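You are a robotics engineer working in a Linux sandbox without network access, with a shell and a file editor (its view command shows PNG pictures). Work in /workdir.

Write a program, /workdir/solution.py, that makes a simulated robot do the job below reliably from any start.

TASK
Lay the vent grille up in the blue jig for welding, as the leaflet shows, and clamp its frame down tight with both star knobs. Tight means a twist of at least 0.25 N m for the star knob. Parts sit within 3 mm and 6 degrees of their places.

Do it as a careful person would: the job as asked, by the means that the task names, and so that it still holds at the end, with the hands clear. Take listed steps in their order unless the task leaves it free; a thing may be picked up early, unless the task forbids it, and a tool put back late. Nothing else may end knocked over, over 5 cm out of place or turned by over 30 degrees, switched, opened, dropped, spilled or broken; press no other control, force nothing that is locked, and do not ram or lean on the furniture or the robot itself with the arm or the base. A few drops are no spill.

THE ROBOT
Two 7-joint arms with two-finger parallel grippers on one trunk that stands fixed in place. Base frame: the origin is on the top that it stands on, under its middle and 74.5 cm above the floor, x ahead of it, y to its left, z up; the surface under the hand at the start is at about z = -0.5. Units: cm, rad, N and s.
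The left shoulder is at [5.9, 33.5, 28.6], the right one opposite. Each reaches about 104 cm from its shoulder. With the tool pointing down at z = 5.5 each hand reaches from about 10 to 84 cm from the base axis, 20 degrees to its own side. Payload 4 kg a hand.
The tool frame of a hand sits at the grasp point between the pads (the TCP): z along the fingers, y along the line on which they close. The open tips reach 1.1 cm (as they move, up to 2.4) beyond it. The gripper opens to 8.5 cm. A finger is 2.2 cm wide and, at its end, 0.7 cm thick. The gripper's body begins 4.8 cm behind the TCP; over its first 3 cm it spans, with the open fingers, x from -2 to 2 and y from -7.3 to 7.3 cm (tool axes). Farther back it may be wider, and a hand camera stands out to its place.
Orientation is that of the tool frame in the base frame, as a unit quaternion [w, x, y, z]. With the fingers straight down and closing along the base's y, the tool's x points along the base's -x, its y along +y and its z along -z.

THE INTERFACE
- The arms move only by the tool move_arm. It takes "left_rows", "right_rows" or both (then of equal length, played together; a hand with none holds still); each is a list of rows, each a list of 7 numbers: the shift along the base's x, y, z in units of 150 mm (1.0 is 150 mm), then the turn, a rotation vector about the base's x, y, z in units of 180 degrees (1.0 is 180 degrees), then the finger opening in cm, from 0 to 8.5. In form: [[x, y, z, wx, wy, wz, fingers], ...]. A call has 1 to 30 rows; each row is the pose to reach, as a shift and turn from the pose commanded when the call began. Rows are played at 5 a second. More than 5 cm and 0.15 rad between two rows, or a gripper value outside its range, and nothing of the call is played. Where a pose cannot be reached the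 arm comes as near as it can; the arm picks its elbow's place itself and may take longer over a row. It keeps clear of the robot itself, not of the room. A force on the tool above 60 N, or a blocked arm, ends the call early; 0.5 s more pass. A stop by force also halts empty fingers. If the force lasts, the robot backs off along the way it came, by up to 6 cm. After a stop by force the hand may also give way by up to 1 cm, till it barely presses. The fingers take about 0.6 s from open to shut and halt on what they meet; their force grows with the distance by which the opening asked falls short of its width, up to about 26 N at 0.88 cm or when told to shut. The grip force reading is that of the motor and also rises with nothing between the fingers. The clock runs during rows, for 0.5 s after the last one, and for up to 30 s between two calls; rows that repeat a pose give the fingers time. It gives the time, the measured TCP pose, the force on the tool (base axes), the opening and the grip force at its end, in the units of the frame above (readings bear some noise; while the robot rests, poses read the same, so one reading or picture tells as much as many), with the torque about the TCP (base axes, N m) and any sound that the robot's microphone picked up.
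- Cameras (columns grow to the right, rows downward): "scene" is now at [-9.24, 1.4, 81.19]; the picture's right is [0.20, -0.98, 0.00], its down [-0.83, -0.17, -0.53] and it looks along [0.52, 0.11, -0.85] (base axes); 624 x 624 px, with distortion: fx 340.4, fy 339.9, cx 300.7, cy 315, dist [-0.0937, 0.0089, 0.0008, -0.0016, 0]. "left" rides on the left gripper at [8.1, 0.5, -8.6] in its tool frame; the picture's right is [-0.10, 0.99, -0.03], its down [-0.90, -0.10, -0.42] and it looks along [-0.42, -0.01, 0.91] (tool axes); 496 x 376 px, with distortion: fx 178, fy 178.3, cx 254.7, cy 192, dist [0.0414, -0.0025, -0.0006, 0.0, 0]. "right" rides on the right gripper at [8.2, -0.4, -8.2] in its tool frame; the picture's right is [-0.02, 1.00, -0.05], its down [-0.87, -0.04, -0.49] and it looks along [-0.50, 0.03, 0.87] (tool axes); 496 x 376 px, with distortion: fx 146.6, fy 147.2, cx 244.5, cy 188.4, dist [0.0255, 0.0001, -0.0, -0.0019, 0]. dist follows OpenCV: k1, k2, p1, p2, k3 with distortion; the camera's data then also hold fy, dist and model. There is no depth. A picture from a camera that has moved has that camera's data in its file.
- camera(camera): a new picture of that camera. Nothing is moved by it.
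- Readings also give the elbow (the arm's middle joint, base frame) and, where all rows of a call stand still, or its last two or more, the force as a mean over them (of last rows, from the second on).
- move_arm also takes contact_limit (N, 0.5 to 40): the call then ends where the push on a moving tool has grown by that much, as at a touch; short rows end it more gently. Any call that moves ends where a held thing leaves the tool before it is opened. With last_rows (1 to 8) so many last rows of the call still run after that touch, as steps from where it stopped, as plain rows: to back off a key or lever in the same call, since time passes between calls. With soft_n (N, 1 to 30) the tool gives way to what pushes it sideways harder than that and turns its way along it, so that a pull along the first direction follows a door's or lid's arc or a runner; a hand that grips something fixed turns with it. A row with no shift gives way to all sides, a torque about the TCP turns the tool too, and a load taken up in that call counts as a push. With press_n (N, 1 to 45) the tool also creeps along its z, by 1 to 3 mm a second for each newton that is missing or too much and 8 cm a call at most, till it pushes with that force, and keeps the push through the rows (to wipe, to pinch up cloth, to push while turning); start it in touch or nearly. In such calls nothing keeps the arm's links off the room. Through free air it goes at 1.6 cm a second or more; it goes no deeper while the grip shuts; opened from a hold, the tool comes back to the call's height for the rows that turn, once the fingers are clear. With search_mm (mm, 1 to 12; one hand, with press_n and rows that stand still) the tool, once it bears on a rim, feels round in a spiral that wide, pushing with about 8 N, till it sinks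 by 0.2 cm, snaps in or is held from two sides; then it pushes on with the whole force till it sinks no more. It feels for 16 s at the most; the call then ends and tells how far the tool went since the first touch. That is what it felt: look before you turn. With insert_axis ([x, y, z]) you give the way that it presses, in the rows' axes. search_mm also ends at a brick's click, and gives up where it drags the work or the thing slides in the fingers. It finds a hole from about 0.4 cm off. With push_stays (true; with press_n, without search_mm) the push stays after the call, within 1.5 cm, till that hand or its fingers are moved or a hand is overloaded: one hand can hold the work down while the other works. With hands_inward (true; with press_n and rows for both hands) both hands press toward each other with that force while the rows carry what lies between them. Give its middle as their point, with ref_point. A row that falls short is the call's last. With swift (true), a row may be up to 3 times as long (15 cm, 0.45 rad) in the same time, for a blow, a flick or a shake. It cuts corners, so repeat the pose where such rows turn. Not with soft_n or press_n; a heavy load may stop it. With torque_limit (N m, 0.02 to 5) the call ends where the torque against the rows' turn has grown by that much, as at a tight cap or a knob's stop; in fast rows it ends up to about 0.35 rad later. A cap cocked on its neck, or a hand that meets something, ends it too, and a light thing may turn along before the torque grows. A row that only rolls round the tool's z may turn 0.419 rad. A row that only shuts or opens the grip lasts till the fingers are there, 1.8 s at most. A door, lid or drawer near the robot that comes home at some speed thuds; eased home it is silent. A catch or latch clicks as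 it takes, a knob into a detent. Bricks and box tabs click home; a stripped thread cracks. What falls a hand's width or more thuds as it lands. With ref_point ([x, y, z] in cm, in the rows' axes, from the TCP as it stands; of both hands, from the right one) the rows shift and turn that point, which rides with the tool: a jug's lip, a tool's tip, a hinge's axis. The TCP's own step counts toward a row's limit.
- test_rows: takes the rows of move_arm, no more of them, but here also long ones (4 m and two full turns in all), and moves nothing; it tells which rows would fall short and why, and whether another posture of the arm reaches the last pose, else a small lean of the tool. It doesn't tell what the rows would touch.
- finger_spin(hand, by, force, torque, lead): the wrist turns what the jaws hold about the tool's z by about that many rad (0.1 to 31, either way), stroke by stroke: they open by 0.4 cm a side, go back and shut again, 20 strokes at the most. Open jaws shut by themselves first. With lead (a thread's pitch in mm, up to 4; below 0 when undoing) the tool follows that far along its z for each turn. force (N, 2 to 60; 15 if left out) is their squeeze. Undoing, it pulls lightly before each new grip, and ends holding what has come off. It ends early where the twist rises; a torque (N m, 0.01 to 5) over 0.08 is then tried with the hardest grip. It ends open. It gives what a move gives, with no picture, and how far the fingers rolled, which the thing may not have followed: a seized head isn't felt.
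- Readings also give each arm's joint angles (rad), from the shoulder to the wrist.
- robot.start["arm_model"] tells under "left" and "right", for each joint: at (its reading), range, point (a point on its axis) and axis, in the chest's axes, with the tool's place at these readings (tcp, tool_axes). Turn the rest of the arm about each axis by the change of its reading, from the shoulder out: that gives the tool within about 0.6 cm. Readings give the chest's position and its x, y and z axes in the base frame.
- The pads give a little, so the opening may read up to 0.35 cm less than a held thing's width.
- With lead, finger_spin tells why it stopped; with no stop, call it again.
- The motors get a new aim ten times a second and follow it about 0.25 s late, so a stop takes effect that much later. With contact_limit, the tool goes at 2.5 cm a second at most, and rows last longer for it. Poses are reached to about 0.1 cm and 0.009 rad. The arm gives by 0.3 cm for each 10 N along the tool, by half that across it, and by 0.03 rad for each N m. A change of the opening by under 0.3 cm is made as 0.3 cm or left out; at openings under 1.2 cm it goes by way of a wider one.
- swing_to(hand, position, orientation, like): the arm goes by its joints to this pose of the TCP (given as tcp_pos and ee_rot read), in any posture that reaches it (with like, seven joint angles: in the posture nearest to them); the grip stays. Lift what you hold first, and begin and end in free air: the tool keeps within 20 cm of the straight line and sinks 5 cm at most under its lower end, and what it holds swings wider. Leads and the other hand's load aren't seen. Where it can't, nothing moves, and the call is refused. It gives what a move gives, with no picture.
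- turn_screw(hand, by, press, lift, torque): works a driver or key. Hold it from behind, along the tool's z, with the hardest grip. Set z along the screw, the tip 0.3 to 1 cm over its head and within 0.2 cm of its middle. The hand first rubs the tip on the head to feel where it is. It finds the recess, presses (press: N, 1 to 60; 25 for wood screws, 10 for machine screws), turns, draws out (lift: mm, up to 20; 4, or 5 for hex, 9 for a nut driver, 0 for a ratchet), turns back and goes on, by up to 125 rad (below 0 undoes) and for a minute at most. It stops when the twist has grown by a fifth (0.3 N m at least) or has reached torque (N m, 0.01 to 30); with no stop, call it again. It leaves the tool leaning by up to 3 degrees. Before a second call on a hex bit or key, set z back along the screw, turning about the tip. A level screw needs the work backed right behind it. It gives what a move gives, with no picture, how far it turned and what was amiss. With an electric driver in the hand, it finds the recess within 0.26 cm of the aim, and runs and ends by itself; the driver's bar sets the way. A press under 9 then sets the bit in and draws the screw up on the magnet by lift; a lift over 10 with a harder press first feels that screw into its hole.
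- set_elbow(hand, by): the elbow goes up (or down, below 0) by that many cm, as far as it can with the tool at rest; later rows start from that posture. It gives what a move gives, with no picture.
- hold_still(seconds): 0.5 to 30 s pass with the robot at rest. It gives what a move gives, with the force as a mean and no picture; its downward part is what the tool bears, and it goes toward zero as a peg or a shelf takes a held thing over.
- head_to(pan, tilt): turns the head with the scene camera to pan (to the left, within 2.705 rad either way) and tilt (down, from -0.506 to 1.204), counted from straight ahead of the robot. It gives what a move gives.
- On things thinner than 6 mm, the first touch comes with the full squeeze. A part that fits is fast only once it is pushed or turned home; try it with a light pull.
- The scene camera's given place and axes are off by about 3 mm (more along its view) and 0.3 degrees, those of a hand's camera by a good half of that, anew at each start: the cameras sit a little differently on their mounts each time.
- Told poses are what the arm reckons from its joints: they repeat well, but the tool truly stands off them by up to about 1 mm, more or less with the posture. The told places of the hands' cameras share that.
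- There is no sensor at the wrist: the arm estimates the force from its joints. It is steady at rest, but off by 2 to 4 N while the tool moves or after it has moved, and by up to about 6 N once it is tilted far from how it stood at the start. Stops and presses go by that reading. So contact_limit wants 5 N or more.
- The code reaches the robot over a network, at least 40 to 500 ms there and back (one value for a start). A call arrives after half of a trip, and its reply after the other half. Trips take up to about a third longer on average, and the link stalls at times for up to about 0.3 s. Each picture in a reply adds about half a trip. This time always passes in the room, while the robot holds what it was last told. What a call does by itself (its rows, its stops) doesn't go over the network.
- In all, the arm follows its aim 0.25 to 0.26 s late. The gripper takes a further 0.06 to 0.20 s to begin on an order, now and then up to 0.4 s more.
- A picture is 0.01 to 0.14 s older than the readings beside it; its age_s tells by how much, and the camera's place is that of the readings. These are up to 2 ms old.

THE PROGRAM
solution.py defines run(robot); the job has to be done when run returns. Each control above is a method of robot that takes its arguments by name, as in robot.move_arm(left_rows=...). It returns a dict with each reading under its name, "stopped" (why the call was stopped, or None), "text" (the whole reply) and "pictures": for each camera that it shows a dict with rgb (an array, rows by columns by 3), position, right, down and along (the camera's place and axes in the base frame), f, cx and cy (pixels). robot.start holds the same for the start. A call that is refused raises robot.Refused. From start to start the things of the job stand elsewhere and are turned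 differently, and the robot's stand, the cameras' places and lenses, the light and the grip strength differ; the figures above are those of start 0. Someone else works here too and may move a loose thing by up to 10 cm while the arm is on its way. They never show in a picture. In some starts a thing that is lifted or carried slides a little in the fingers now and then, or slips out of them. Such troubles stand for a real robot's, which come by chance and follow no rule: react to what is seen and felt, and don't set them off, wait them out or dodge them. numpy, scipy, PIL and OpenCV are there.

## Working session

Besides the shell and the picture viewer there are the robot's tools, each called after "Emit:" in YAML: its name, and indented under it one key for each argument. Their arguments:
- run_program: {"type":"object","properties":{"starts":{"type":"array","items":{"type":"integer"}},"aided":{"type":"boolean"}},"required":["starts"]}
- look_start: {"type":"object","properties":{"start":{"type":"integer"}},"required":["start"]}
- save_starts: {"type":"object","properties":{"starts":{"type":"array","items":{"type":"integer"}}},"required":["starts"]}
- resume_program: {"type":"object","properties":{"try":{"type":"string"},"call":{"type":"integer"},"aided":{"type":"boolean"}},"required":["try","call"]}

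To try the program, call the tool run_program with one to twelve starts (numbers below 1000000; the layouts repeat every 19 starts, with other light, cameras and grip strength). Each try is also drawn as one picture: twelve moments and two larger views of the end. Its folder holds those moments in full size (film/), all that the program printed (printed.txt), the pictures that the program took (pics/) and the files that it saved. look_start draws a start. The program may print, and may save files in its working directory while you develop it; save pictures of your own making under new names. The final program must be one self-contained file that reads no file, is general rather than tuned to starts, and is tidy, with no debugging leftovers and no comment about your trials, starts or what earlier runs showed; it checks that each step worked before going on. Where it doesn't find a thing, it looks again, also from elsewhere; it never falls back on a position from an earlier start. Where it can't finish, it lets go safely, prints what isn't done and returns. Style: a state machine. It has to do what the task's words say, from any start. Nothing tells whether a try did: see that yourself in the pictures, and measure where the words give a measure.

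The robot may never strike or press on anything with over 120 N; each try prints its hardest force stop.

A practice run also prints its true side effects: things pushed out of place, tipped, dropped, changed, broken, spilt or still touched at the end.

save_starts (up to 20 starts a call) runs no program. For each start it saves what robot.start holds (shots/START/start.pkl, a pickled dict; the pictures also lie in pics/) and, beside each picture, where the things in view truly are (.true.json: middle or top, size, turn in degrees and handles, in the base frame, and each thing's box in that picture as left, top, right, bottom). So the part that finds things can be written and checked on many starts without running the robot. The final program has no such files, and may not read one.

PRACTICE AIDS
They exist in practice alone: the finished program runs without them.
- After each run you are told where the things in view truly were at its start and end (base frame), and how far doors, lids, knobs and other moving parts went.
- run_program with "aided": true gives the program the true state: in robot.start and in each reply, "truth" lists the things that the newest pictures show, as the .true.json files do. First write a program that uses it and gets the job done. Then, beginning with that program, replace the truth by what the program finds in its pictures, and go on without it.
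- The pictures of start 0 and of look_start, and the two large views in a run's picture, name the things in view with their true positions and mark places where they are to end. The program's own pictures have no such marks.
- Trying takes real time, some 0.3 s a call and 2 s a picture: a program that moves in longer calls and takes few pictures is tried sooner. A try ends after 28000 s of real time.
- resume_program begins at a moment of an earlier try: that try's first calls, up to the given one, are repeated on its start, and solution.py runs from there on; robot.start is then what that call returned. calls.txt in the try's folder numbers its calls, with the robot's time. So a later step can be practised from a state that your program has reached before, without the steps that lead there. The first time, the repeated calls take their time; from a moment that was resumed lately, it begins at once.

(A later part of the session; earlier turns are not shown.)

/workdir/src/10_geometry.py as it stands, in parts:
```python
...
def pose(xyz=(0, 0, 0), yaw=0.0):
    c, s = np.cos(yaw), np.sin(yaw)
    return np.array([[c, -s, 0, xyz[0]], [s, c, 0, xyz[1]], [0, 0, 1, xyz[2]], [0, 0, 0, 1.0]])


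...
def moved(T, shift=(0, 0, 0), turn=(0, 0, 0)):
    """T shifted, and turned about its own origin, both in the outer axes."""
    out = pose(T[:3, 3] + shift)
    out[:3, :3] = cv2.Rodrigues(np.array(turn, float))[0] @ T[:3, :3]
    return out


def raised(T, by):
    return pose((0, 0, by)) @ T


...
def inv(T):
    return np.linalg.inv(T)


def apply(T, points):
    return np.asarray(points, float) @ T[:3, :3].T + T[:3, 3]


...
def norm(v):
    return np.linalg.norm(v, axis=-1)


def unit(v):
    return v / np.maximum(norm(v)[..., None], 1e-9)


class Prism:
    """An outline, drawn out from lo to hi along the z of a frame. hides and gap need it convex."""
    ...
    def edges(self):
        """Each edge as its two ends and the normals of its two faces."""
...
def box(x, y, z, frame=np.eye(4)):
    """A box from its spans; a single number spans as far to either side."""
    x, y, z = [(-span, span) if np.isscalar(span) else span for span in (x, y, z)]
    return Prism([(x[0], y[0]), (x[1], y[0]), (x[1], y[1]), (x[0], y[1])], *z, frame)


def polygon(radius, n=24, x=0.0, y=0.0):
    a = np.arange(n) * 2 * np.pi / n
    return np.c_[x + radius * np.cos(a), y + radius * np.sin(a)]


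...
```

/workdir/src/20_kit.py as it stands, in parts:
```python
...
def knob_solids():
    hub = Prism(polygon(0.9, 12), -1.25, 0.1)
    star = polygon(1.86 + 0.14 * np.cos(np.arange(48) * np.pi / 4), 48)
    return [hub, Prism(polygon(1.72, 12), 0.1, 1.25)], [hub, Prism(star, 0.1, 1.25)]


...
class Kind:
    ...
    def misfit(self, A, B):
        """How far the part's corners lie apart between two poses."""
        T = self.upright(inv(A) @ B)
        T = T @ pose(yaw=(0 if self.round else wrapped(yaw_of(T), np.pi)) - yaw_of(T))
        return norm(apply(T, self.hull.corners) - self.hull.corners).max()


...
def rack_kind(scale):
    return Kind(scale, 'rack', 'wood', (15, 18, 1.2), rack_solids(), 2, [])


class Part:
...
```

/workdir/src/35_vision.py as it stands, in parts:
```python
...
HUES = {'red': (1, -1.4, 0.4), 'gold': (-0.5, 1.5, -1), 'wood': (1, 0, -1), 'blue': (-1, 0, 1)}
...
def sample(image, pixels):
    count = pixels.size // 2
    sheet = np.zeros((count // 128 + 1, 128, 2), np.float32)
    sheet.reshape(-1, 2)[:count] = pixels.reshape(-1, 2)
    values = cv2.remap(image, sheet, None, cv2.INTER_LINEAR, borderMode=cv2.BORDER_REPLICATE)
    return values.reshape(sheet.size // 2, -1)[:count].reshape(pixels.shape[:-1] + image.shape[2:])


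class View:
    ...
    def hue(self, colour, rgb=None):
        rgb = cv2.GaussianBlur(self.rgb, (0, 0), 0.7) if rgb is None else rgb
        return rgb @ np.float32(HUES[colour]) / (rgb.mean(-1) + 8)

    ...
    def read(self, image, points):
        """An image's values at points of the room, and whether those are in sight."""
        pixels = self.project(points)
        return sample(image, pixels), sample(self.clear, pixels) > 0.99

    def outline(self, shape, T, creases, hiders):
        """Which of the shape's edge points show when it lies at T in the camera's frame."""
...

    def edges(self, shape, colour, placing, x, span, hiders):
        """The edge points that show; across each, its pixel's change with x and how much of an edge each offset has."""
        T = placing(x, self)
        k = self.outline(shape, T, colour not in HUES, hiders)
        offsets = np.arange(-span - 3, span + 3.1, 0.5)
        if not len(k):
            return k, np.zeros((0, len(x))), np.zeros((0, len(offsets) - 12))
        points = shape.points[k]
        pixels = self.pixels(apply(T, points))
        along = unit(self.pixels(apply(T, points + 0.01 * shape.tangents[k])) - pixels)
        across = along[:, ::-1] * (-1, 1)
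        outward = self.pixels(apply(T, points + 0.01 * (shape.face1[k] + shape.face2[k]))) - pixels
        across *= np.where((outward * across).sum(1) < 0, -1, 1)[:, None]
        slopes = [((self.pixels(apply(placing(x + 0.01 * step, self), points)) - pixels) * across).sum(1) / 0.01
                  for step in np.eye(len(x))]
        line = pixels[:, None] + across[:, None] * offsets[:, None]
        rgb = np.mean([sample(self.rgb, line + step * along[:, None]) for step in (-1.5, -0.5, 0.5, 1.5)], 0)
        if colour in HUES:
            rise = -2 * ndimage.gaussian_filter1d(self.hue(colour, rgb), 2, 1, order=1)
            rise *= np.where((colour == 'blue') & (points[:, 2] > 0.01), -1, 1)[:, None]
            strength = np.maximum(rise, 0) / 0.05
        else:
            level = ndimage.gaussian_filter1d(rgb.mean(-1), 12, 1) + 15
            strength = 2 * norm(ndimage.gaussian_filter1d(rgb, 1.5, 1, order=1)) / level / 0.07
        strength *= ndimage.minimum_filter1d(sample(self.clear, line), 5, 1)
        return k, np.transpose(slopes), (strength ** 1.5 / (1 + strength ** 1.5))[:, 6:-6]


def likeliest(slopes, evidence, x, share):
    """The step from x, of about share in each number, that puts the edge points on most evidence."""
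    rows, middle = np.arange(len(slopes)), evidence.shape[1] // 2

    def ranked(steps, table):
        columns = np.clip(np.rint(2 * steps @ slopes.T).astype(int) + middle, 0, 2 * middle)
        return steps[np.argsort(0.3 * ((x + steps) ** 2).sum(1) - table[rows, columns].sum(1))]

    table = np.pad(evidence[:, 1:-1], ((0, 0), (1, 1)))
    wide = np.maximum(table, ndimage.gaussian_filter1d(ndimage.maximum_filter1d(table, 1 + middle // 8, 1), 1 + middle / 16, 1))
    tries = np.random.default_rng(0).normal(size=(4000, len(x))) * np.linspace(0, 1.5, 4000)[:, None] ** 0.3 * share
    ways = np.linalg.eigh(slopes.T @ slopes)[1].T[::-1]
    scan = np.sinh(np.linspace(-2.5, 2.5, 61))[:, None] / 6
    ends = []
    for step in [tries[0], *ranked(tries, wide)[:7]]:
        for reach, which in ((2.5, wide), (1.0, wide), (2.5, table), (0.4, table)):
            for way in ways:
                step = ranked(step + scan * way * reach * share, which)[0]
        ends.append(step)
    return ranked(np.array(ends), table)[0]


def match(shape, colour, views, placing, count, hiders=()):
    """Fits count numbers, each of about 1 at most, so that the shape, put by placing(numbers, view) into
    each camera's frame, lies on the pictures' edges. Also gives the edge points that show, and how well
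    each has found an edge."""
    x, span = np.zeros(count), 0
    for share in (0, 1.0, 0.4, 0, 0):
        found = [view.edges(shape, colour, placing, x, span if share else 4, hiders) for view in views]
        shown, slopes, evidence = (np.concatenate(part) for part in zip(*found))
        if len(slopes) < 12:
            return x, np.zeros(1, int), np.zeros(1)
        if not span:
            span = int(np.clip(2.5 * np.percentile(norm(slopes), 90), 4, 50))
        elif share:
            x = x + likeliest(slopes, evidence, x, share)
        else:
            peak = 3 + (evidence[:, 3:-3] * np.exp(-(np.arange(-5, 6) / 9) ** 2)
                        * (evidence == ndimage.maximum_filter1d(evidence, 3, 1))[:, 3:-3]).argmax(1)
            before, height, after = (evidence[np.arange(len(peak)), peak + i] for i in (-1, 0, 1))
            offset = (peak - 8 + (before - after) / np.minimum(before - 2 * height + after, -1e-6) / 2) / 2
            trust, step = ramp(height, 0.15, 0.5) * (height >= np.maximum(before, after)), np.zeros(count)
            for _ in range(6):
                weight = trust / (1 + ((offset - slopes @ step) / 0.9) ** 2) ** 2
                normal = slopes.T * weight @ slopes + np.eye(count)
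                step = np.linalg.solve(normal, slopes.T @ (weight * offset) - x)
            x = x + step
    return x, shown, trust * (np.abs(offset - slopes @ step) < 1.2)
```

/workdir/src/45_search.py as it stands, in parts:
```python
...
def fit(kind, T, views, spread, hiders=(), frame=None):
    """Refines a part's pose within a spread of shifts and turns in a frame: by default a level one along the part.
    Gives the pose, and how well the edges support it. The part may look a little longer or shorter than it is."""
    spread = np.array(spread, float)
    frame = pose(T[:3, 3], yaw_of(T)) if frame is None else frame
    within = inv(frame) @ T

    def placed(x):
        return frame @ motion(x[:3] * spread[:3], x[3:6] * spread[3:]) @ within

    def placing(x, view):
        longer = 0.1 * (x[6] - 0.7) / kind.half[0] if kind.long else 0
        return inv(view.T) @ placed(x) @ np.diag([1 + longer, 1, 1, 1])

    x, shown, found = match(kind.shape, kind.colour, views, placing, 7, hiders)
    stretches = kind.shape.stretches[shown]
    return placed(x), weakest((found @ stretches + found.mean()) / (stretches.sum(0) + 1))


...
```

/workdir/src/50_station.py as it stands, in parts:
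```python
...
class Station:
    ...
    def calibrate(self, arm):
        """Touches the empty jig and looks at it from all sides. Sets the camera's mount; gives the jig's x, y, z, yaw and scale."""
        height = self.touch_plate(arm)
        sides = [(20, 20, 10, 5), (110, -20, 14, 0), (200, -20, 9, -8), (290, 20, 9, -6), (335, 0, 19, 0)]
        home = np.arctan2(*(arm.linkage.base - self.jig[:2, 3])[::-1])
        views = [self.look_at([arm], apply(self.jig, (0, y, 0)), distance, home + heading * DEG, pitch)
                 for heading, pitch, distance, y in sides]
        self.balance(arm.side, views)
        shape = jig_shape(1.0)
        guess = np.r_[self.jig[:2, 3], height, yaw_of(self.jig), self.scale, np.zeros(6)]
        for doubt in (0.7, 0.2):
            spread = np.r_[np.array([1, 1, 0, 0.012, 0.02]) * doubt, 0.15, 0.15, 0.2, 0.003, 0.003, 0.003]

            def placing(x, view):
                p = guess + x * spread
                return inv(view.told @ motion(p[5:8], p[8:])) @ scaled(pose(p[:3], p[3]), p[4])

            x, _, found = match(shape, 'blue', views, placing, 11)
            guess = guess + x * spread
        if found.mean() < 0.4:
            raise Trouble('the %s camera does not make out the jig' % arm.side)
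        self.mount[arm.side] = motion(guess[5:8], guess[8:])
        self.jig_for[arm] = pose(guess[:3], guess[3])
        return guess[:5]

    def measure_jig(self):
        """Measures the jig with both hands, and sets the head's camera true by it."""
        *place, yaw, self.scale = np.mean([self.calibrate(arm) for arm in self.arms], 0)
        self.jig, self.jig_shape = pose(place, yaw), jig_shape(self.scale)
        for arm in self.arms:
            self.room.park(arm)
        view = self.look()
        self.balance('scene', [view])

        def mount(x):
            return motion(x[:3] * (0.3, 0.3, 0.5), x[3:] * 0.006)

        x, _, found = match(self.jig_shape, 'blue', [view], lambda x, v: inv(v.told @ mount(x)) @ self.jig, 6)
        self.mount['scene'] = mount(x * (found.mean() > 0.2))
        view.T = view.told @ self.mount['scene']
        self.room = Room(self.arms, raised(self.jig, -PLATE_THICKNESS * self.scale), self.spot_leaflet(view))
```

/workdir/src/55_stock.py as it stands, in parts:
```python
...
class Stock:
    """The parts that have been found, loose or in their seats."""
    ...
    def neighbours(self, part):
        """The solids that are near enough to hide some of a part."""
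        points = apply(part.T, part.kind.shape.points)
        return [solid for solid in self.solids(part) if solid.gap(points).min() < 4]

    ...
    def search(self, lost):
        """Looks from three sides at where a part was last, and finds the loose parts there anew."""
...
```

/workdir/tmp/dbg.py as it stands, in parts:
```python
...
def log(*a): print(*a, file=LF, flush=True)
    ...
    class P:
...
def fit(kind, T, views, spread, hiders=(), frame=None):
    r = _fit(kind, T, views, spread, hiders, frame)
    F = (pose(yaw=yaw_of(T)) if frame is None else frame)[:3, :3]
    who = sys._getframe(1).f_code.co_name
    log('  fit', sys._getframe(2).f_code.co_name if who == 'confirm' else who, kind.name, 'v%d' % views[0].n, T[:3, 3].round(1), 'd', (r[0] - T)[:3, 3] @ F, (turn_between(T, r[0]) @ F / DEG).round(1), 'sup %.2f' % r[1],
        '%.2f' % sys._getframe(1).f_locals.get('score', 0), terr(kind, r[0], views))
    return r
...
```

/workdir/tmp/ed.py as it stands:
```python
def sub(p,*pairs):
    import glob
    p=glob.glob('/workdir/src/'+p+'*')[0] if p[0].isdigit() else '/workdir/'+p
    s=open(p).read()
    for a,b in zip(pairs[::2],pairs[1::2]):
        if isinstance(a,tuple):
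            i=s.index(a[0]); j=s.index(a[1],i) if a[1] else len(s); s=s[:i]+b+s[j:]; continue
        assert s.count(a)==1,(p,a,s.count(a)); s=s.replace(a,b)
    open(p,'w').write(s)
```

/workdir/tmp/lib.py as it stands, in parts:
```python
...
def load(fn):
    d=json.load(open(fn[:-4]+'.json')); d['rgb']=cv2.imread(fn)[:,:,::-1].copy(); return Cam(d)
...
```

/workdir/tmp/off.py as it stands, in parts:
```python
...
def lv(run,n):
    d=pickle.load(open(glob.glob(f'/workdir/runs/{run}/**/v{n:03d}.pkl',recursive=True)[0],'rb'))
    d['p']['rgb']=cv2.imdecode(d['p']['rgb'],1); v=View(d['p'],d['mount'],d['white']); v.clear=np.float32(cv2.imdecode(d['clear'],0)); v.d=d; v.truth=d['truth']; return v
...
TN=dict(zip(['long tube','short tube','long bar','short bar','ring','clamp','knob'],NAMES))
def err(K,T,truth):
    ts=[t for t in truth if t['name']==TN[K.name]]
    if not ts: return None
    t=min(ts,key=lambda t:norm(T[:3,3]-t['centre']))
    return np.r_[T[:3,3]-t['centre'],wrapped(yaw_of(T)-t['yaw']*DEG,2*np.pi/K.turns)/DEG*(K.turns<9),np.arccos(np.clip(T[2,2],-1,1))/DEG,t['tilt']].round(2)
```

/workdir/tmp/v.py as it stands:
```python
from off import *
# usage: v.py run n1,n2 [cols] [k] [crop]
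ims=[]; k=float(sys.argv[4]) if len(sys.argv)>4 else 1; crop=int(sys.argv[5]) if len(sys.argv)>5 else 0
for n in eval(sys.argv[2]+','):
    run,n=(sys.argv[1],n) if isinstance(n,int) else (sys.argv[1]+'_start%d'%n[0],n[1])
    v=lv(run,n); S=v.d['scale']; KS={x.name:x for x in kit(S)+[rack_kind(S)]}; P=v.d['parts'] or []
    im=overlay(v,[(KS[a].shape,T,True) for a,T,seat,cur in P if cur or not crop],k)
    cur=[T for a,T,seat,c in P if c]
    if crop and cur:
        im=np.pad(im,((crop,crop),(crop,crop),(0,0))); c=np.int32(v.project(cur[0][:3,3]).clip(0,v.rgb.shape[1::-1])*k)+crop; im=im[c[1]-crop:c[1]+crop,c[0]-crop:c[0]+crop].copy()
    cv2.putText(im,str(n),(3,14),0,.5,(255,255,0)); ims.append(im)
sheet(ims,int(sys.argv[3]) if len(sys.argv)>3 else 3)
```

```bash
cd /workdir && cat > tmp/l.py <<'E'
import sys,re,glob
import numpy as np
# condensed log: only anomalies
def vec(s): return np.array([float(x) for x in s.split()])
for run in sys.argv[1:]:
  for f in sorted(glob.glob('/workdir/runs/%s/log.txt'%run)):
    L=open(f).read().split('\n'); print('==',f.split('/')[-2],len(L),[l for l in L if l[:1].isupper()][-1][:30]); n=0
    for i,l in enumerate(L):
        show=False
        if 'TROUBLE' in l or l.startswith(('SEARCH','SURVEY','HAND_OVER','PUT_DOWN','FEEL','  FOUND','  INJECT','  FELT')) or 'Error' in l: show=True
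        if l.startswith('SURVEY') and i<15: show=False
        if l.startswith('PICK') and 'rough1' in l: show=True
        if l.startswith('  fit') and not l.startswith(('  fit discover','  fit candid')):
            m=re.search(r'd \[(.*?)\] \[(.*?)\] sup (\S+)',l); e=re.search(r'err \[(.*?)\]',l)
            d,s=vec(m[1]),float(m[3]); er=np.abs(vec(e[1])).max() if e else 0
            if 'rack' not in l and (np.abs(d).max()>(0.2 if 'slid' in l else 0.45) or s<0.45 or (0.33<er and (er<8 or 'knob' not in l))): show=True
        if show:
            n+=1
            if n<=40: print(i+1,re.sub(r'\s+',' ',l).replace('[ ','[').replace(' ]',']').replace(' 0.00 ',' ')[:150])
E
python3 tmp/l.py 011_start16 011_start18 011_start0 011_start10; python3 tmp/l.py 011_start12 | head -8
```

```text
== 011_start16 673 FINISH t1934 r1760 c164 
238  fit has_slid long tube v25 [45.9 -6.3 8.] d [0.02 0.02 0.26] [0. 0.5 -0.2] sup 0.97 err [-0.02 0.03 -0.15] tilt 0/0
254  fit has_slid long tube v31 [25.2 -10. 8.] d [-0.09 0.02 0.24] [0.1 0. -0.1] sup 1.03 err [0.12 -0.02 -0.23] tilt 0/0
270  fit has_slid short tube v37 [33.1 5.4 7.5] d [0.19 0.02 0.4] [-0. 0.1 -0.1] sup 0.93 err [-0.23 0.03 -0.34] tilt 0/0
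273  fit has_slid short tube v39 [33.1 5.4 7.5] d [0.06 -0.01 0.08] [-0. 0.5 -0.1] sup 0.94 err [-0.36 0.02 -0.42] tilt 0/0
369  fit has_slid short bar v75 [36.8 -14.5 7.5] d [-0.08 0.04 0.21] [-0.3 -0.7 -0.] sup 0.85 err [0.11 0.05 -0.14] tilt 1/0
408  fit release ring v89 [43.7 -16.5 1.5] d [-0.03 0.14 0.] [0. 0. -0.1] sup 0.16 err [0.08 0.07 -0.94] tilt 0/21
409 SEARCH t786 r759 c104 
425 PICK t823 r795 c111 ring right w5.73 op7.73 rough1 at [-0.04 -0.02 0.09] z[0.03 -0.01 -1.]
429 PUT_DOWN t834 r805 c111 
431 SEARCH t852 r822 c112 
461 PICK t950 r905 c122 ring right w0.50 op2.50 rough1 at [0.53 -2.57 -0.26] z[-0.5 0. -0.87]
465 PUT_DOWN t961 r915 c122 
467 SEARCH t982 r937 c122 
549  fit has_slid knob v138 [32.5 8.3 7.] d [-0.24 0.01 0.4] [-0.1 1.2 0.] sup 0.88 err [-0.15 -0.26 -0.3] tilt 1/0
552  fit has_slid knob v140 [32.5 8.4 7.] d [-0.21 0.03 0.15] [-0.1 -1.5 0.] sup 0.92 err [-0.2 -0.43 -0.47] tilt 2/1
567  TROUBLE no hand can take the knob where it lies
569 SEARCH t1450 r1357 c135 
590  TROUBLE no hand can take the knob where it lies
592 SEARCH t1498 r1398 c141 
615  TROUBLE no hand can take the knob where it lies
617 SEARCH t1538 r1433 c148 
641 SURVEY t1582 r1472 c156 
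658  fit has_slid knob v165 [38.7 -24.6 8.7] d [-0.18 0.01 0.22] [0.1 1.3 0.] sup 0.90 err [-0.1 -33.61 3.74] tilt 1/0
== 011_start18 658 FINISH t2447 r2051 c156 
71  fit has_slid long tube v31 [29.5 12.4 8.5] d [0.07 0. 0.57] [0.1 -0.2 0.1] sup 1.03 err [-0.12 0. -0.23] tilt 0/0
90  fit has_slid short tube v39 [42.3 24.3 8.] d [0.22 0.05 0.13] [0. -1.4 0.1] sup 0.91 err [-0.12 0.05 -0.17] tilt 1/0
155  TROUBLE the short bar has left the fingers
157 SEARCH t600 r495 c47 
193  TROUBLE stopped in row 4 (right hand): the held thing left the tool; the commanded pose is now the measured one
195 SEARCH t686 r555 c58 
224  fit inspect short bar v74 [29.8 -14.6 2.7] d [0.07 -0.35 0.] [0. 0. 0.1] sup 0.66 err [0.07 -0.19 0.63] tilt 16/0
226  fit approach short bar v75 [29.8 -15. 2.7] d [-0.05 0.25 0.] [0. 0. 0.5] sup 0.70 err [0.03 0.06 0.63] tilt 16/0
227  fit approach short bar v74 [29.8 -15. 2.7] d [0.05 0.17 0.] [0. -0. -0.1] sup 0.44 err [0.13 -0.01 0.63] tilt 16/0
229  fit pick short bar v76 [29.9 -14.8 2.7] d [-0.18 0.1 0.] [0. 0. 0.2] sup 0.83 err [-0.05 0.09 0.63] tilt 16/0
233  fit has_slid short bar v77 [40.1 10.6 8.] d [0.27 0.02 0.15] [-0. 2.3 -0.] sup 0.85 err [0.45 -0.01 0.52] tilt 3/5
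236  fit has_slid short bar v79 [40. 10.6 8.] d [0.02 -0.01 -0.04] [0. 0.5 -0.] sup 0.82 err [0.54 0.07 0.5] tilt 1/6
247  TROUBLE the short bar does not go into its seat
249 PUT_DOWN t793 r658 c69 
251 SEARCH t807 r670 c69 
316  fit inspect short bar v96 [28.4 -22.3 2.2] d [-0.18 0.5 0.] [-0. -0. 0.1] sup 0.67 err [-0.17 0.24 0.07] tilt 15/0
318  fit approach short bar v97 [28.3 -21.7 2.2] d [0.23 0.26 0.] [0. 0. -0.] sup 0.69 err [0.06 0.5 0.07] tilt 15/0
337  fit pick ring v104 [46.8 -18. 0.9] d [0.26 -0.13 0.] [0. 0. -0.] sup 0.05 err [-5.45 2.38 -0.02] tilt 0/0
338  TROUBLE the ring is no longer between the fingers
340 SEARCH t996 r833 c86 
357  fit release ring v113 [48.1 19.2 1.9] d [0.15 -0.01 0.] [0. 0. -0.1] sup 0.36 err [0.11 -0.12 0.01] tilt 0/0
378  fit approach ring v121 [59.7 50.3 0.9] d [0.01 -0.02 0.] [0. 0. 0.6] sup 0.16 err [-0.01 -0.04 -0.02] tilt 0/0
379 SEARCH t1134 r953 c96 
436  fit release clamp v142 [42.9 27.3 3.4] d [0.09 -0. 0.] [0. 0. -0.3] sup 0.41 err [0.02 0.02 -0.06] tilt 0/0
460  fit pick knob v151 [59.1 13.1 1.1] d [0. 0.02 0.] [0. 0. -0.2] sup 0.41 err [44.5 -14.15 -0.06] tilt 0/0
484  fit pick knob v157 [61.2 -33.7 1.1] d [0.01 0.02 0.] [0. 0. 0.7] sup 0.19 err [-0.04 -0.09 -0.06] tilt 0/0
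485  TROUBLE the knob is no longer between the fingers
487 SEARCH t1620 r1387 c111 
495  fit inspect knob v161 [61. -33.8 2.2] d [0.02 0.05 0.] [0. -0. 0.6] sup 0.73 err [0.18 -0.1 1.02] tilt 162/0
497  fit approach knob v162 [61.1 -33.8 2.2] d [-0.06 0.04 0.] [-0. 0. 0.1] sup 0.77 err [0.12 -0.05 1.02] tilt 162/0
498  fit approach knob v161 [61.1 -33.8 2.2] d [-0.04 0.03 0.] [-0. -0. 0.1] sup 0.74 err [0.15 -0.06 1.02] tilt 162/0
499 PICK t1655 r1418 c115 knob right w3.71 op5.71 rough1 at [0.08 -0. 0.78] z[0.53 -0.29 -0.79]
500  fit pick knob v163 [61.1 -33.7 2.2] d [0. -0.03 0.] [0. 0. 0.6] sup 0.74 err [0.15 -0.09 1.02] tilt 162/0
503 PUT_DOWN t1667 r1428 c116 
505 SEARCH t1690 r1450 c116 
513  fit inspect knob v167 [41.1 -21.8 1.9] d [0.01 -0.03 0.] [0. 0. -3.] sup 0.54 err [0.15 -0.67 0.46] tilt 147/57
515  fit approach knob v168 [41.1 -21.8 1.9] d [0.01 -0.02 0.] [0. -0. 0.6] sup 0.46 err [0.15 -0.7 0.46] tilt 147/57
516  fit approach knob v167 [41.1 -21.8 1.9] d [0. -0.02 0.] [0. -0. 0.4] sup 0.51 err [0.15 -0.69 0.46] tilt 147/57
517 PICK t1731 r1483 c120 knob right w4.10 op6.10 rough1 at [0. 0.12 0.69] z[0.84 -0.1 -0.54]
518  fit pick knob v169 [41. -21.8 1.9] d [0.02 -0.09 0.] [-0. -0. 7.4] sup 0.32 err [0.06 -0.8 0.46] tilt 147/57
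== 011_start0 388 FINISH t1632 r1410 c81 
57  fit approach long tube v23 [42.3 30.6 0.4] d [0. 0. 0.] [0. 0. 0.] sup 0.04 err [-3.37 -4.02 0.01] tilt 0/0
58 SEARCH t301 r274 c40 
118 PICK t476 r419 c52 short tube left w2.41 op4.41 rough1 at [-0. 0.03 0.09] z[-0. -0.34 -0.94]
122 PUT_DOWN t487 r427 c52 
124 SEARCH t507 r445 c52 
234  fit approach ring v88 [55.4 -3.9 0.4] d [0.18 -0.03 0.] [0. 0. -0.9] sup 0.35 err [0.37 -0.08 0.01] tilt 0/0
235 SEARCH t810 r687 c66 
271  fit release ring v103 [44.5 -3.5 1.3] d [-0.05 -0.2 0.] [0. 0. 0.1] sup 0.43 err [-0.1 -0.22 0.04] tilt 0/0
== 011_start10 713 FINISH t2430 r2124 c249 
364  fit inspect long bar v52 [42.7 -78. 1.4] d [0.25 -0.49 0.] [-0. -0. 1.7] sup 0.44 err [23.43 -18.41 -0.76] tilt 133/0
366  fit approach long bar v53 [42.8 -78.6 1.4] d [0.01 -0.29 0.] [0. -0. 0.] sup 0.28 err [23.44 -18.7 -0.76] tilt 133/0
367 SEARCH t612 r616 c142 
382  TROUBLE no free way for the right arm
384 SEARCH t622 r630 c150 
392  fit inspect long bar v58 [44.9 -78.5 1.5] d [-0.49 0.84 0.] [0. -0. 4.5] sup 0.63 err [-25.82 18.9 -0.66] tilt 140/0
393 SEARCH t672 r667 c158 
395 SURVEY t706 r692 c162 
597  fit release clamp v125 [35.4 0.7 3.5] d [-0.02 -0.01 0.] [0. 0. -0.1] sup 0.31 err [0.01 -0.08 0.05] tilt 0/0
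598 SEARCH t1337 r1242 c221 
623  fit approach knob v136 [49. -25.2 1.2] d [-0.13 -0.07 0.] [0. 0. 0.5] sup 0.19 err [-0.07 -0.11 0.01] tilt 0/0
624 SEARCH t1443 r1338 c225 
637 SURVEY t1472 r1364 c230 
646  fit approach knob v151 [42. -41.8 1.2] d [0.05 -0.03 0.] [0. 0. -1.4] sup 0.20 err [0.95 -17.99 0.01] tilt 0/0
647 SEARCH t1619 r1472 c236 
656 SURVEY t1642 r1491 c240 
668  fit pick knob v167 [48.9 -25.2 1.2] d [-0.01 0.02 0.] [0. 0. -0.4] sup 0.37 err [-0.02 -0.02 0.01] tilt 0/0
693  fit pick knob v173 [42.1 -41.9 1.2] d [0.01 -0.02 0.] [0. 0. 0.1] sup 0.38 err [-42.95 -3.18 -4.09] tilt 0/0
697  fit has_slid knob v174 [29.3 -33.2 9.4] d [-0.13 0.02 0.27] [0.1 3.4 -0.] sup 0.75 err [-0.23 -34.49 3.8] tilt 3/0
== 011_start12 1964 FINISH t2549 r2559 c840 
110  fit has_slid short tube v43 [25.9 -3.1 7.] d [0.02 0.01 0.23] [0. -1.1 -0.2] sup 0.96 err [-0.06 0.04 -0.22] tilt 1/0
149  fit inspect short bar v58 [24.1 -15.3 1.3] d [-0.17 0.26 0.] [0. 0. -1.3] sup 0.32 err [-0.18 0.24 0.02] tilt 0/0
150 SEARCH t541 r472 c49 
177  fit inspect short bar v62 [24. -15.3 2.3] d [0.21 -0.17 0.] [0. -0. -0.9] sup 0.71 err [0.28 -0.16 0.98] tilt 23/0
179  fit approach short bar v63 [24. -15. 2.3] d [-0.27 0.21 0.] [-0. -0. 0.8] sup 0.72 err [0. 0.06 0.98] tilt 23/0
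180  fit approach short bar v62 [24. -15. 2.3] d [0.03 0.02 0.] [-0. -0. -0.] sup 0.70 err [0.3 -0.14 0.98] tilt 23/0
182  fit pick short bar v64 [24. -15. 2.3] d [-0.08 -0.3 0.] [-0. 0. 0.4] sup 0.75 err [0.22 -0.44 0.98] tilt 23/0
```

```bash
cd /workdir/tmp && cat off.py && python3 v.py 011 "(18,121),(18,157),(10,136),(10,151),(10,125),(0,88),(12,58),(8,58)" 4 3 170 && python3 -c "
from off import *
v=lv('011_start18',167); print([t for t in v.d['truth'] if 'knob' in t['name']])"
```

```text
import glob,json,pickle,sys,time
for f in sorted(glob.glob('/workdir/src/*.py')): exec(compile(open(f).read(),f,'exec'))
np.set_printoptions(precision=3,suppress=True,linewidth=200)
def pic(fn):
    d=json.load(open(fn[:-4]+'.json')); d['rgb']=cv2.imread(fn)[:,:,::-1].copy(); return d
def overlay(v,items,k=2,gain=None):
    im=v.rgb*(gain or 110/np.median(v.rgb))*(0.6+0.4*v.clear[...,None])+(1-v.clear[...,None])*np.array([0,25,0])
    im=cv2.resize(np.clip(im,0,255).astype(np.uint8),None,fx=k,fy=k,interpolation=cv2.INTER_CUBIC)
    for shape,T,cr in items:
        i=v.outline(shape,inv(v.T)@T,cr,())
        for u in (v.project(apply(T,shape.points[i]))+.5)*k: im[int(u[1]),int(u[0])]=(0,255,255)
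    return im
def sheet(ims,cols,fn='/workdir/tmp/o.png'):
    H=max(i.shape[0] for i in ims);W=max(i.shape[1] for i in ims)
    ims=[np.pad(i if i.ndim==3 else np.dstack([i]*3),((0,H-i.shape[0]),(0,W-i.shape[1]),(0,0))) for i in ims]
    while len(ims)%cols: ims.append(ims[0]*0)
    cv2.imwrite(fn,np.vstack([np.hstack(ims[i:i+cols]) for i in range(0,len(ims),cols)])[...,::-1])
def lv(run,n):
    d=pickle.load(open(glob.glob(f'/workdir/runs/{run}/**/v{n:03d}.pkl',recursive=True)[0],'rb'))
    d['p']['rgb']=cv2.imdecode(d['p']['rgb'],1); v=View(d['p'],d['mount'],d['white']); v.clear=np.float32(cv2.imdecode(d['clear'],0)); v.d=d; v.truth=d['truth']; return v
def plain(v,k=1): return overlay(v,[],k)
NAMES=['long frame tube', 'short frame tube', 'long notched bar', 'short notched bar', 'gilt ring', 'clamp bar', 'star knob']
TN=dict(zip(['long tube','short tube','long bar','short bar','ring','clamp','knob'],NAMES))
def err(K,T,truth):
    ts=[t for t in truth if t['name']==TN[K.name]]
    if not ts: return None
    t=min(ts,key=lambda t:norm(T[:3,3]-t['centre']))
    return np.r_[T[:3,3]-t['centre'],wrapped(yaw_of(T)-t['yaw']*DEG,2*np.pi/K.turns)/DEG*(K.turns<9),np.arccos(np.clip(T[2,2],-1,1))/DEG,t['tilt']].round(2)
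[{'name': 'star knob', 'centre': [41.5, -22.3, 1.4], 'size': [4.1, 3.7, 2.6], 'yaw': 37.0, 'tilt': 57, 'foot_top_z': [-0.9, 3.6]}]
```

View /workdir/tmp/o.png

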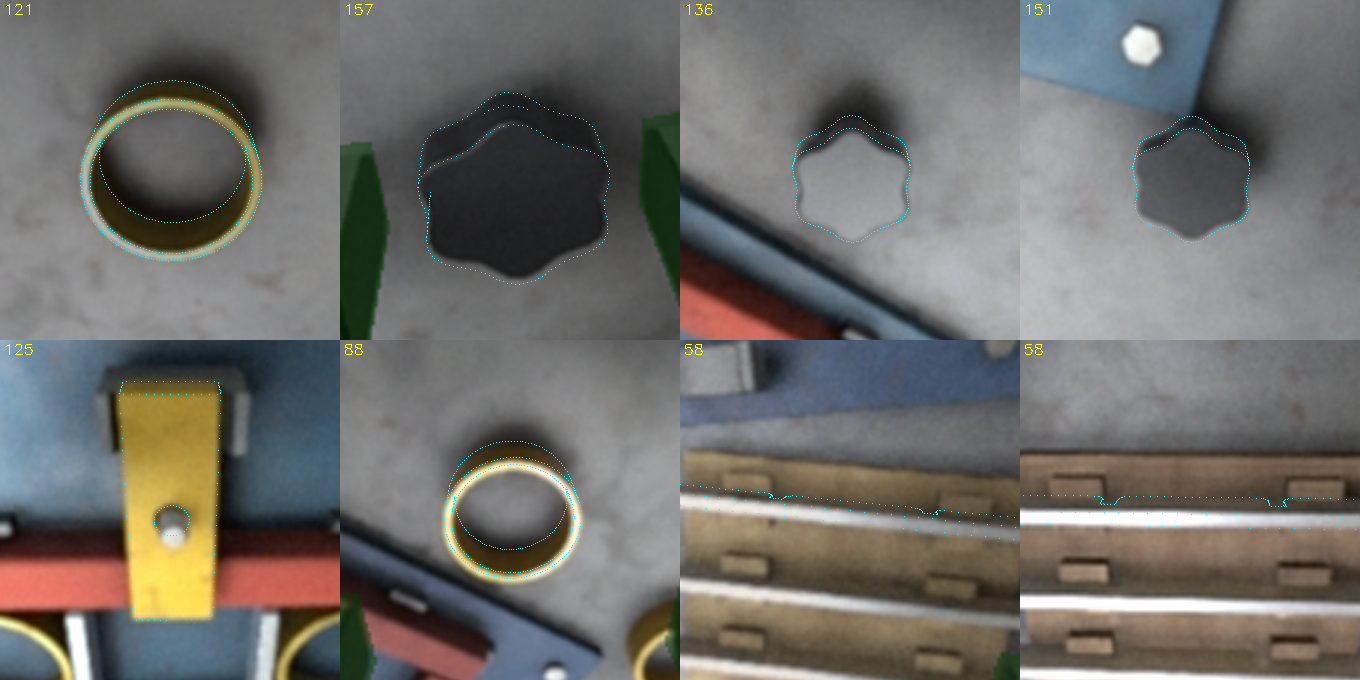

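```bash
cd /workdir/tmp && cat > slide.py <<'E'
from off import *
import re
for f in sorted(glob.glob('/workdir/runs/%s/log.txt'%sys.argv[1])):
    run=f.split('/')[-2]; out=[]; base=None; N=0
    for l in open(f):
        m=re.match(r'  fit (pick|has_slid) (.*?) v(\d+)',l)
        if not m: continue
        d=pickle.load(open(glob.glob(f'/workdir/runs/{run}/**/v{int(m[3]):03d}.pkl',recursive=True)[0],'rb'))
        ts=[t for t in d['truth'] or [] if t['name']==TN[m[2]]]
        if not ts: base=None; continue
        t=min(ts,key=lambda t:norm(d['tool'][:3,3]-t['centre'])); loc=apply(inv(d['tool']),t['centre'])
        if norm(loc)>12: base=None; continue
        if m[1]=='pick': base=loc,t['tilt']
        elif base is not None:
            N+=1
            if norm(loc-base[0])>0.22 or t['tilt']>1: out.append('%s %s t%d>%d'%(m[2],(loc-base[0]).round(1),base[1],t['tilt']))
            base=None
    print(run,N,out)
E
python3 slide.py '0[01][019]_*'
```

```text
010_start1 0 []
010_start14 0 []
010_start3 0 []
010_start8 0 []
011_start0 16 []
011_start10 16 []
011_start12 7 ['short bar [-0.1  0.2  0.5] t0>13']
011_start16 17 []
011_start18 17 ['long tube [-0.  -0.1  0.3] t0>0', 'short bar [-0.  -0.2  0.1] t0>5', 'knob [ 0.1 -0.1  0.2] t0>1']
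011_start4 0 []
011_start8 16 ['short bar [-0.1  0.2  0.1] t0>1']
011_start9 0 []
```

```bash
cd /workdir/tmp && ls ../runs | tr '\n' ' ' && du -sh ../runs && cat > cases.py <<'E'
from off import *
import re,functools
class FakeRoom:
    def __init__(s,jig,S):
        s.frame=raised(jig,-S); s.level=s.frame[2,3]; s.random=np.random.default_rng(0)
        s.feet=[box((-15, 8.7), 3.2, (-2, 11.3)), Prism(polygon(6.0, 12), -2, 7)]+[Prism(polygon(5.2,12,5.9,y),-2,20) for y in (33.5,-33.5)]
        s.fixed=s.feet+[box((24,300),300,300,s.frame)]
class FakeStation:
    def __init__(s,d):
        s.jig,s.scale=d['jig'],d['scale']; s.room=FakeRoom(s.jig,s.scale); s.jig_shape=js(s.scale)
js=functools.lru_cache(None)(jig_shape); kit=functools.lru_cache(None)(kit); rack_kind=functools.lru_cache(None)(rack_kind)
import off; off.kit=kit
def stock_of(v):
    st=Stock(FakeStation(v.d)); KS={k.name:k for k in st.kinds+[rack_kind(v.d['scale'])]}; cur=None
    for a,T,seat,c in v.d['parts']:
        p=Part(KS[a],T); p.seat=seat
        if a=='rack': st.rack=p
        else: st.parts.append(p)
        if c: cur=p
    return st,cur
def confirms(pat,states='inspect|approach|pick|release',kinds='.*?'):
    for f in sorted(glob.glob('/workdir/runs/%s/log.txt'%pat)):
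        run=f.split('/')[-2]; seen=set()
        for l in open(f):
            m=re.match(r'  fit (%s) (%s) v(\d+)'%(states,kinds),l)
            if m and m[3] not in seen:
                seen.add(m[3]); v=lv(run,int(m[3]))
                if v.truth is None: break
                st,cur=stock_of(v); v.n=int(m[3])
                if cur: yield run,m[1],v,st,cur
E
cat > k.py <<'E'
from cases import *
# edge offsets round the knob, in cm, by which edge
import collections
res=collections.defaultdict(list)
for run,state,v,st,p in confirms('011_*','inspect|approach|pick','knob'):
    e=err(p.kind,p.T,v.truth)
    if e is None or norm(e[:3])>.3 or e[5]>1: continue
    res[run].append((v,p,e))
from scipy.optimize import minimize
def prof(v,T,S,r,a,z,off):
    th=np.arange(96)*2*np.pi/96; R=(r+a*np.cos(6*th)); P=lambda d:apply(T,np.c_[(R+d)*np.cos(th),(R+d)*np.sin(th),z+0*th]*S)
    g=np.log(v.rgb.mean(2)+10); A,s=v.read(g,P(-.05)); B,s2=v.read(g,P(.05)); return np.minimum(np.abs(A-B),.15)*s*s2
for run,L in res.items():
    G=collections.defaultdict(list)
    for v,p,e in L: G[tuple((p.T[:2,3]/3).round())].append((v,p,e))
    for g in G.values():
        if len(g)<3: continue
        g=g[:3]; T=g[-1][1].T; S=g[0][0].d['scale']
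        f=lambda x:-np.mean([prof(v,T@pose((x[0],x[1],0),x[2]/2),S,1.8+x[3],.14+x[4],1.2+x[5],0).mean() for v,_,_ in g])
        r=minimize(f,np.zeros(6),method='Nelder-Mead',options=dict(initial_simplex=np.vstack([np.zeros(6),np.eye(6)*-.06])))
        print(run,round(S,3),(r.x+(0,0,0,1.8,.14,1.2)).round(2),round(r.fun,3),g[-1][2],[t['size'] for t in g[0][0].truth if 'knob' in t['name']][0])
E
python3 k.py
```

```text
002_start0 003_start1 005_start1 006_start1 007_start1 008_start1 009_start0 009_start12 009_start14 009_start16 009_start4 009_start9 010_start1 010_start14 010_start3 010_start8 011_start0 011_start10 011_start12 011_start16 011_start18 011_start4 011_start8 011_start9 1.3G	../runs
011_start0 0.938 [-0.01  0.04 -0.01  1.82  0.14  1.22] -0.119 [-0.    0.01  0.04  0.25  0.    0.  ] [3.7, 3.4, 2.3]
011_start10 1.041 [ 0.08 -0.02 -0.02  1.81  0.15  1.11] -0.097 [-0.07 -0.02  0.01  1.23  0.    0.  ] [4.2, 3.7, 2.6]
011_start16 1.014 [ 0.   -0.01 -0.02  1.86  0.16  1.16] -0.116 [ 0.01 -0.04  0.1   0.82  0.    0.  ] [4.1, 3.7, 2.5]
011_start18 1.026 [ 0.   -0.04  0.    1.85  0.15  1.14] -0.143 [ 0.01 -0.12 -0.06 -0.49  0.    0.  ] [4.1, 3.7, 2.6]
011_start18 1.026 [ 0.   -0.05  0.03  1.84  0.15  1.15] -0.144 [-0.02 -0.01 -0.06 -0.53  0.    0.  ] [4.1, 3.7, 2.6]
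```

```bash
cd /workdir/tmp && cat > b1.py <<'E'
from cases import *
rng=np.random.default_rng(0); R=collections.defaultdict(lambda:collections.defaultdict(list))
for run,state,v,st,p in confirms(sys.argv[1],kinds=sys.argv[2] if len(sys.argv)>2 else '.*?'):
    e=err(p.kind,p.T,v.truth)
    if e is None or norm(e[:3])>.6 or e[5]>1 or e[4]>1: continue
    sp,most={'inspect':(.3,1),'release':(.1,.4)}.get(state,(.15,.6)); K=p.kind
    T,s=fit(K,p.T,[v],(sp,sp,0,0,0,sp/K.half[0]),st.neighbours(p)); r=R[K.sort]
    e=err(K,T,v.truth); e2=np.abs(e[:3]@T[:3,:3]); r['pos'].append((round(s,2),run[9:],v.n,state[:3])); r['ex'].append((e2[0],e2[1])); r['bad']+=[(run[9:],v.n,state[:3],e2[:2].round(2).tolist())]*int(e2[:2].max()>.3)
    a=rng.uniform(0,6.3); q=Part(K,moved(p.T,rng.uniform(2.5,8)*np.array([np.cos(a),np.sin(a),0]),(0,0,rng.uniform(-.3,.3))))
    T,s=fit(K,q.T,[v],(sp,sp,0,0,0,sp/K.half[0])); r['neg'].append(round(s*(K.misfit(T,q.T)<most),2))
for k,r in R.items():
    print(k,len(r['pos']),'pos',[(float(a),*b) for a,*b in sorted(r['pos'])[:4]],'neg',np.sort(r['neg'])[-4:],'rms',np.sqrt(np.mean(np.square(r['ex']),0)),r['bad'][:5])
E
time python3 b1.py '011_*'
python3 - <<'E'
from ed import sub
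sub('20',"polygon(1.86 + 0.14 *","polygon(1.84 + 0.15 *","Prism(star, 0.1, 1.25)","Prism(star, 0.18, 1.17)")
sub('35',('    def edges(self, shape','def likeliest'),'''    def edges(self, shape, colour, placing, x, span, hiders):
        """The edge points that show, and how much each counts: those round the top face most. Across each,
        its pixel's change with x, and how much of an edge each offset has."""
        T = placing(x, self)
        k = self.outline(shape, T, colour not in HUES, hiders)
        offsets = np.arange(-span - 3, span + 3.1, 0.5)
        up = (self.T @ T)[2, :3]
        counts = np.where((np.maximum(shape.face1[k] @ up, shape.face2[k] @ up) > 0.5) | (colour in HUES), 1, 0.5)
        if not len(k):
            return k, counts, np.zeros((0, len(x))), np.zeros((0, len(offsets) - 12))
        points = shape.points[k]
        pixels = self.pixels(apply(T, points))
        along = unit(self.pixels(apply(T, points + 0.01 * shape.tangents[k])) - pixels)
        across = along[:, ::-1] * (-1, 1)
        outward = self.pixels(apply(T, points + 0.01 * (shape.face1[k] + shape.face2[k]))) - pixels
        across *= np.where((outward * across).sum(1) < 0, -1, 1)[:, None]
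        slopes = [((self.pixels(apply(placing(x + 0.01 * step, self), points)) - pixels) * across).sum(1) / 0.01
                  for step in np.eye(len(x))]
        line = pixels[:, None] + across[:, None] * offsets[:, None]
        rgb = np.mean([sample(self.rgb, line + step * along[:, None]) for step in (-1.5, -0.5, 0.5, 1.5)], 0)
        level = ndimage.gaussian_filter1d(rgb.mean(-1), 12, 1) + 15
        strength = 2 * norm(ndimage.gaussian_filter1d(rgb, 1.5, 1, order=1)) / level / 0.07
        if colour in HUES:
            rise = -2 * ndimage.gaussian_filter1d(self.hue(colour, rgb), 2, 1, order=1)
            rise *= np.where((colour == 'blue') & (points[:, 2] > 0.01), -1, 1)[:, None]
            strength = np.maximum(rise, 0) / 0.05 + (colour == 'gold') * GG * strength / (1 + strength)
        strength *= ndimage.minimum_filter1d(sample(self.clear, line), 5, 1)
        return k, counts, np.transpose(slopes), (strength ** 1.5 / (1 + strength ** 1.5))[:, 6:-6]


''',"shown, slopes, evidence = (np","shown, counts, slopes, evidence = (np",
"return x, np.zeros(1, int), np.zeros(1)","return x, np.zeros(1, int), np.ones(1), np.zeros(1)",
"likeliest(slopes, evidence, x, share)\n        else","likeliest(slopes, evidence * counts[:, None], x, share)\n        else",
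"weight = trust / (1","weight = counts * trust / (1","return x, shown, trust *","return x, shown, counts, trust *",
"Also gives the edge points that show, and how well\n    each has found an edge.","Also gives the edge points that show, how much each\n    counts, and how well it has found an edge.",
"BALL = ","import os; GG = float(os.environ.get('GG', 0))\nBALL = ")
sub('45',"x, shown, found = match","x, shown, counts, found = match","kind.shape.stretches[shown]\n","kind.shape.stretches[shown] * counts[:, None]\n")
sub('50',"x, _, found = match(shape","x, _, _, found = match(shape","x, _, found = match(self","x, _, _, found = match(self")
E
GG=0.6 python3 b1.py '011_*'
```

```text
tube 100 pos [(0.5199999809265137, '10', 45, 'rel'), (0.5799999833106995, '0', 44, 'rel'), (0.5899999737739563, '10', 39, 'rel'), (0.6000000238418579, '12', 45, 'rel')] neg [0.69 0.74 0.83 0.85] rms [0.069 0.052] []
bar 113 pos [(0.3199999928474426, '12', 58, 'ins'), (0.6100000143051147, '8', 58, 'ins'), (0.75, '12', 53, 'app'), (0.8199999928474426, '10', 74, 'pic')] neg [0.44 0.46 0.52 0.61] rms [0.087 0.076] [('8', 58, 'ins', [0.24, 0.58])]
ring 92 pos [(0.1599999964237213, '18', 121, 'app'), (0.3499999940395355, '0', 88, 'app'), (0.36000001430511475, '18', 113, 'rel'), (0.4300000071525574, '0', 103, 'rel')] neg [0.08 0.08 0.08 0.16] rms [0.108 0.088] [('0', 88, 'app', [0.37, 0.08])]
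clamp 40 pos [(0.3100000023841858, '10', 125, 'rel'), (0.4099999964237213, '18', 142, 'rel'), (0.5, '0', 117, 'app'), (0.5, '16', 123, 'ins')] neg [0.07 0.07 0.09 0.22] rms [0.054 0.073] []
knob 31 pos [(0.1899999976158142, '10', 136, 'app'), (0.1899999976158142, '18', 157, 'pic'), (0.1899999976158142, '18', 199, 'pic'), (0.1899999976158142, '18', 205, 'pic')] neg [0.27 0.32 0.4  0.52] rms [0.039 0.063] []
tube 100 pos [(0.52, '10', 45, 'rel'), (0.58, '0', 44, 'rel'), (0.59, '10', 39, 'rel'), (0.6, '12', 45, 'rel')] neg [0.69 0.74 0.83 0.85] rms [0.069 0.052] []
bar 113 pos [(0.7, '12', 58, 'ins'), (0.74, '12', 53, 'app'), (0.81, '8', 58, 'ins'), (0.84, '18', 52, 'pic')] neg [0.4  0.41 0.52 0.59] rms [0.082 0.046] []
ring 92 pos [(0.31, '8', 89, 'ins'), (0.43, '0', 103, 'rel'), (0.44, '8', 101, 'ins'), (0.46, '18', 121, 'app')] neg [0.16 0.18 0.19 0.28] rms [0.099 0.088] []
clamp 40 pos [(0.43, '10', 125, 'rel'), (0.46, '16', 128, 'rel'), (0.47, '18', 142, 'rel'), (0.59, '8', 124, 'rel')] neg [0.1  0.11 0.17 0.37] rms [0.051 0.065] []
knob 31 pos [(0.65, '16', 137, 'pic'), (0.81, '10', 165, 'ins'), (0.83, '18', 205, 'pic'), (0.85, '0', 135, 'app')] neg [0.25 0.28 0.41 0.43] rms [0.047 0.065] []
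real	0m57.086s
user	1m51.673s
sys	0m0.453s
```

```bash
cd /workdir/tmp && export OMP_NUM_THREADS=1 OPENBLAS_NUM_THREADS=1; (GG=1.0 python3 b1.py '011_*' 'ring|clamp' > g1.txt &  GG=0.35 python3 b1.py '011_*' 'ring|clamp' > g2.txt; wait); cat g1.txt g2.txt; python3 v.py 011 "(8,89),(0,103),(8,101),(16,128),(16,89),(18,113),(10,45),(0,44)" 4 3 170
```

```text
ring 92 pos [(0.31, '8', 89, 'ins'), (0.49, '8', 101, 'ins'), (0.5, '0', 97, 'rel'), (0.5, '0', 103, 'rel')] neg [0.23 0.25 0.28 0.32] rms [0.097 0.086] [('16', 86, 'pic', [0.3, 0.06])]
clamp 40 pos [(0.44, '10', 125, 'rel'), (0.46, '16', 128, 'rel'), (0.5, '18', 142, 'rel'), (0.56, '16', 130, 'app')] neg [0.17 0.2  0.22 0.25] rms [0.052 0.06 ] []
ring 92 pos [(0.2, '18', 121, 'app'), (0.44, '8', 101, 'ins'), (0.45, '0', 88, 'app'), (0.45, '0', 103, 'rel')] neg [0.09 0.1  0.12 0.14] rms [0.098 0.09 ] []
clamp 40 pos [(0.39, '10', 125, 'rel'), (0.41, '18', 142, 'rel'), (0.51, '0', 117, 'app'), (0.51, '16', 123, 'ins')] neg [0.07 0.08 0.08 0.08] rms [0.053 0.066] []
```

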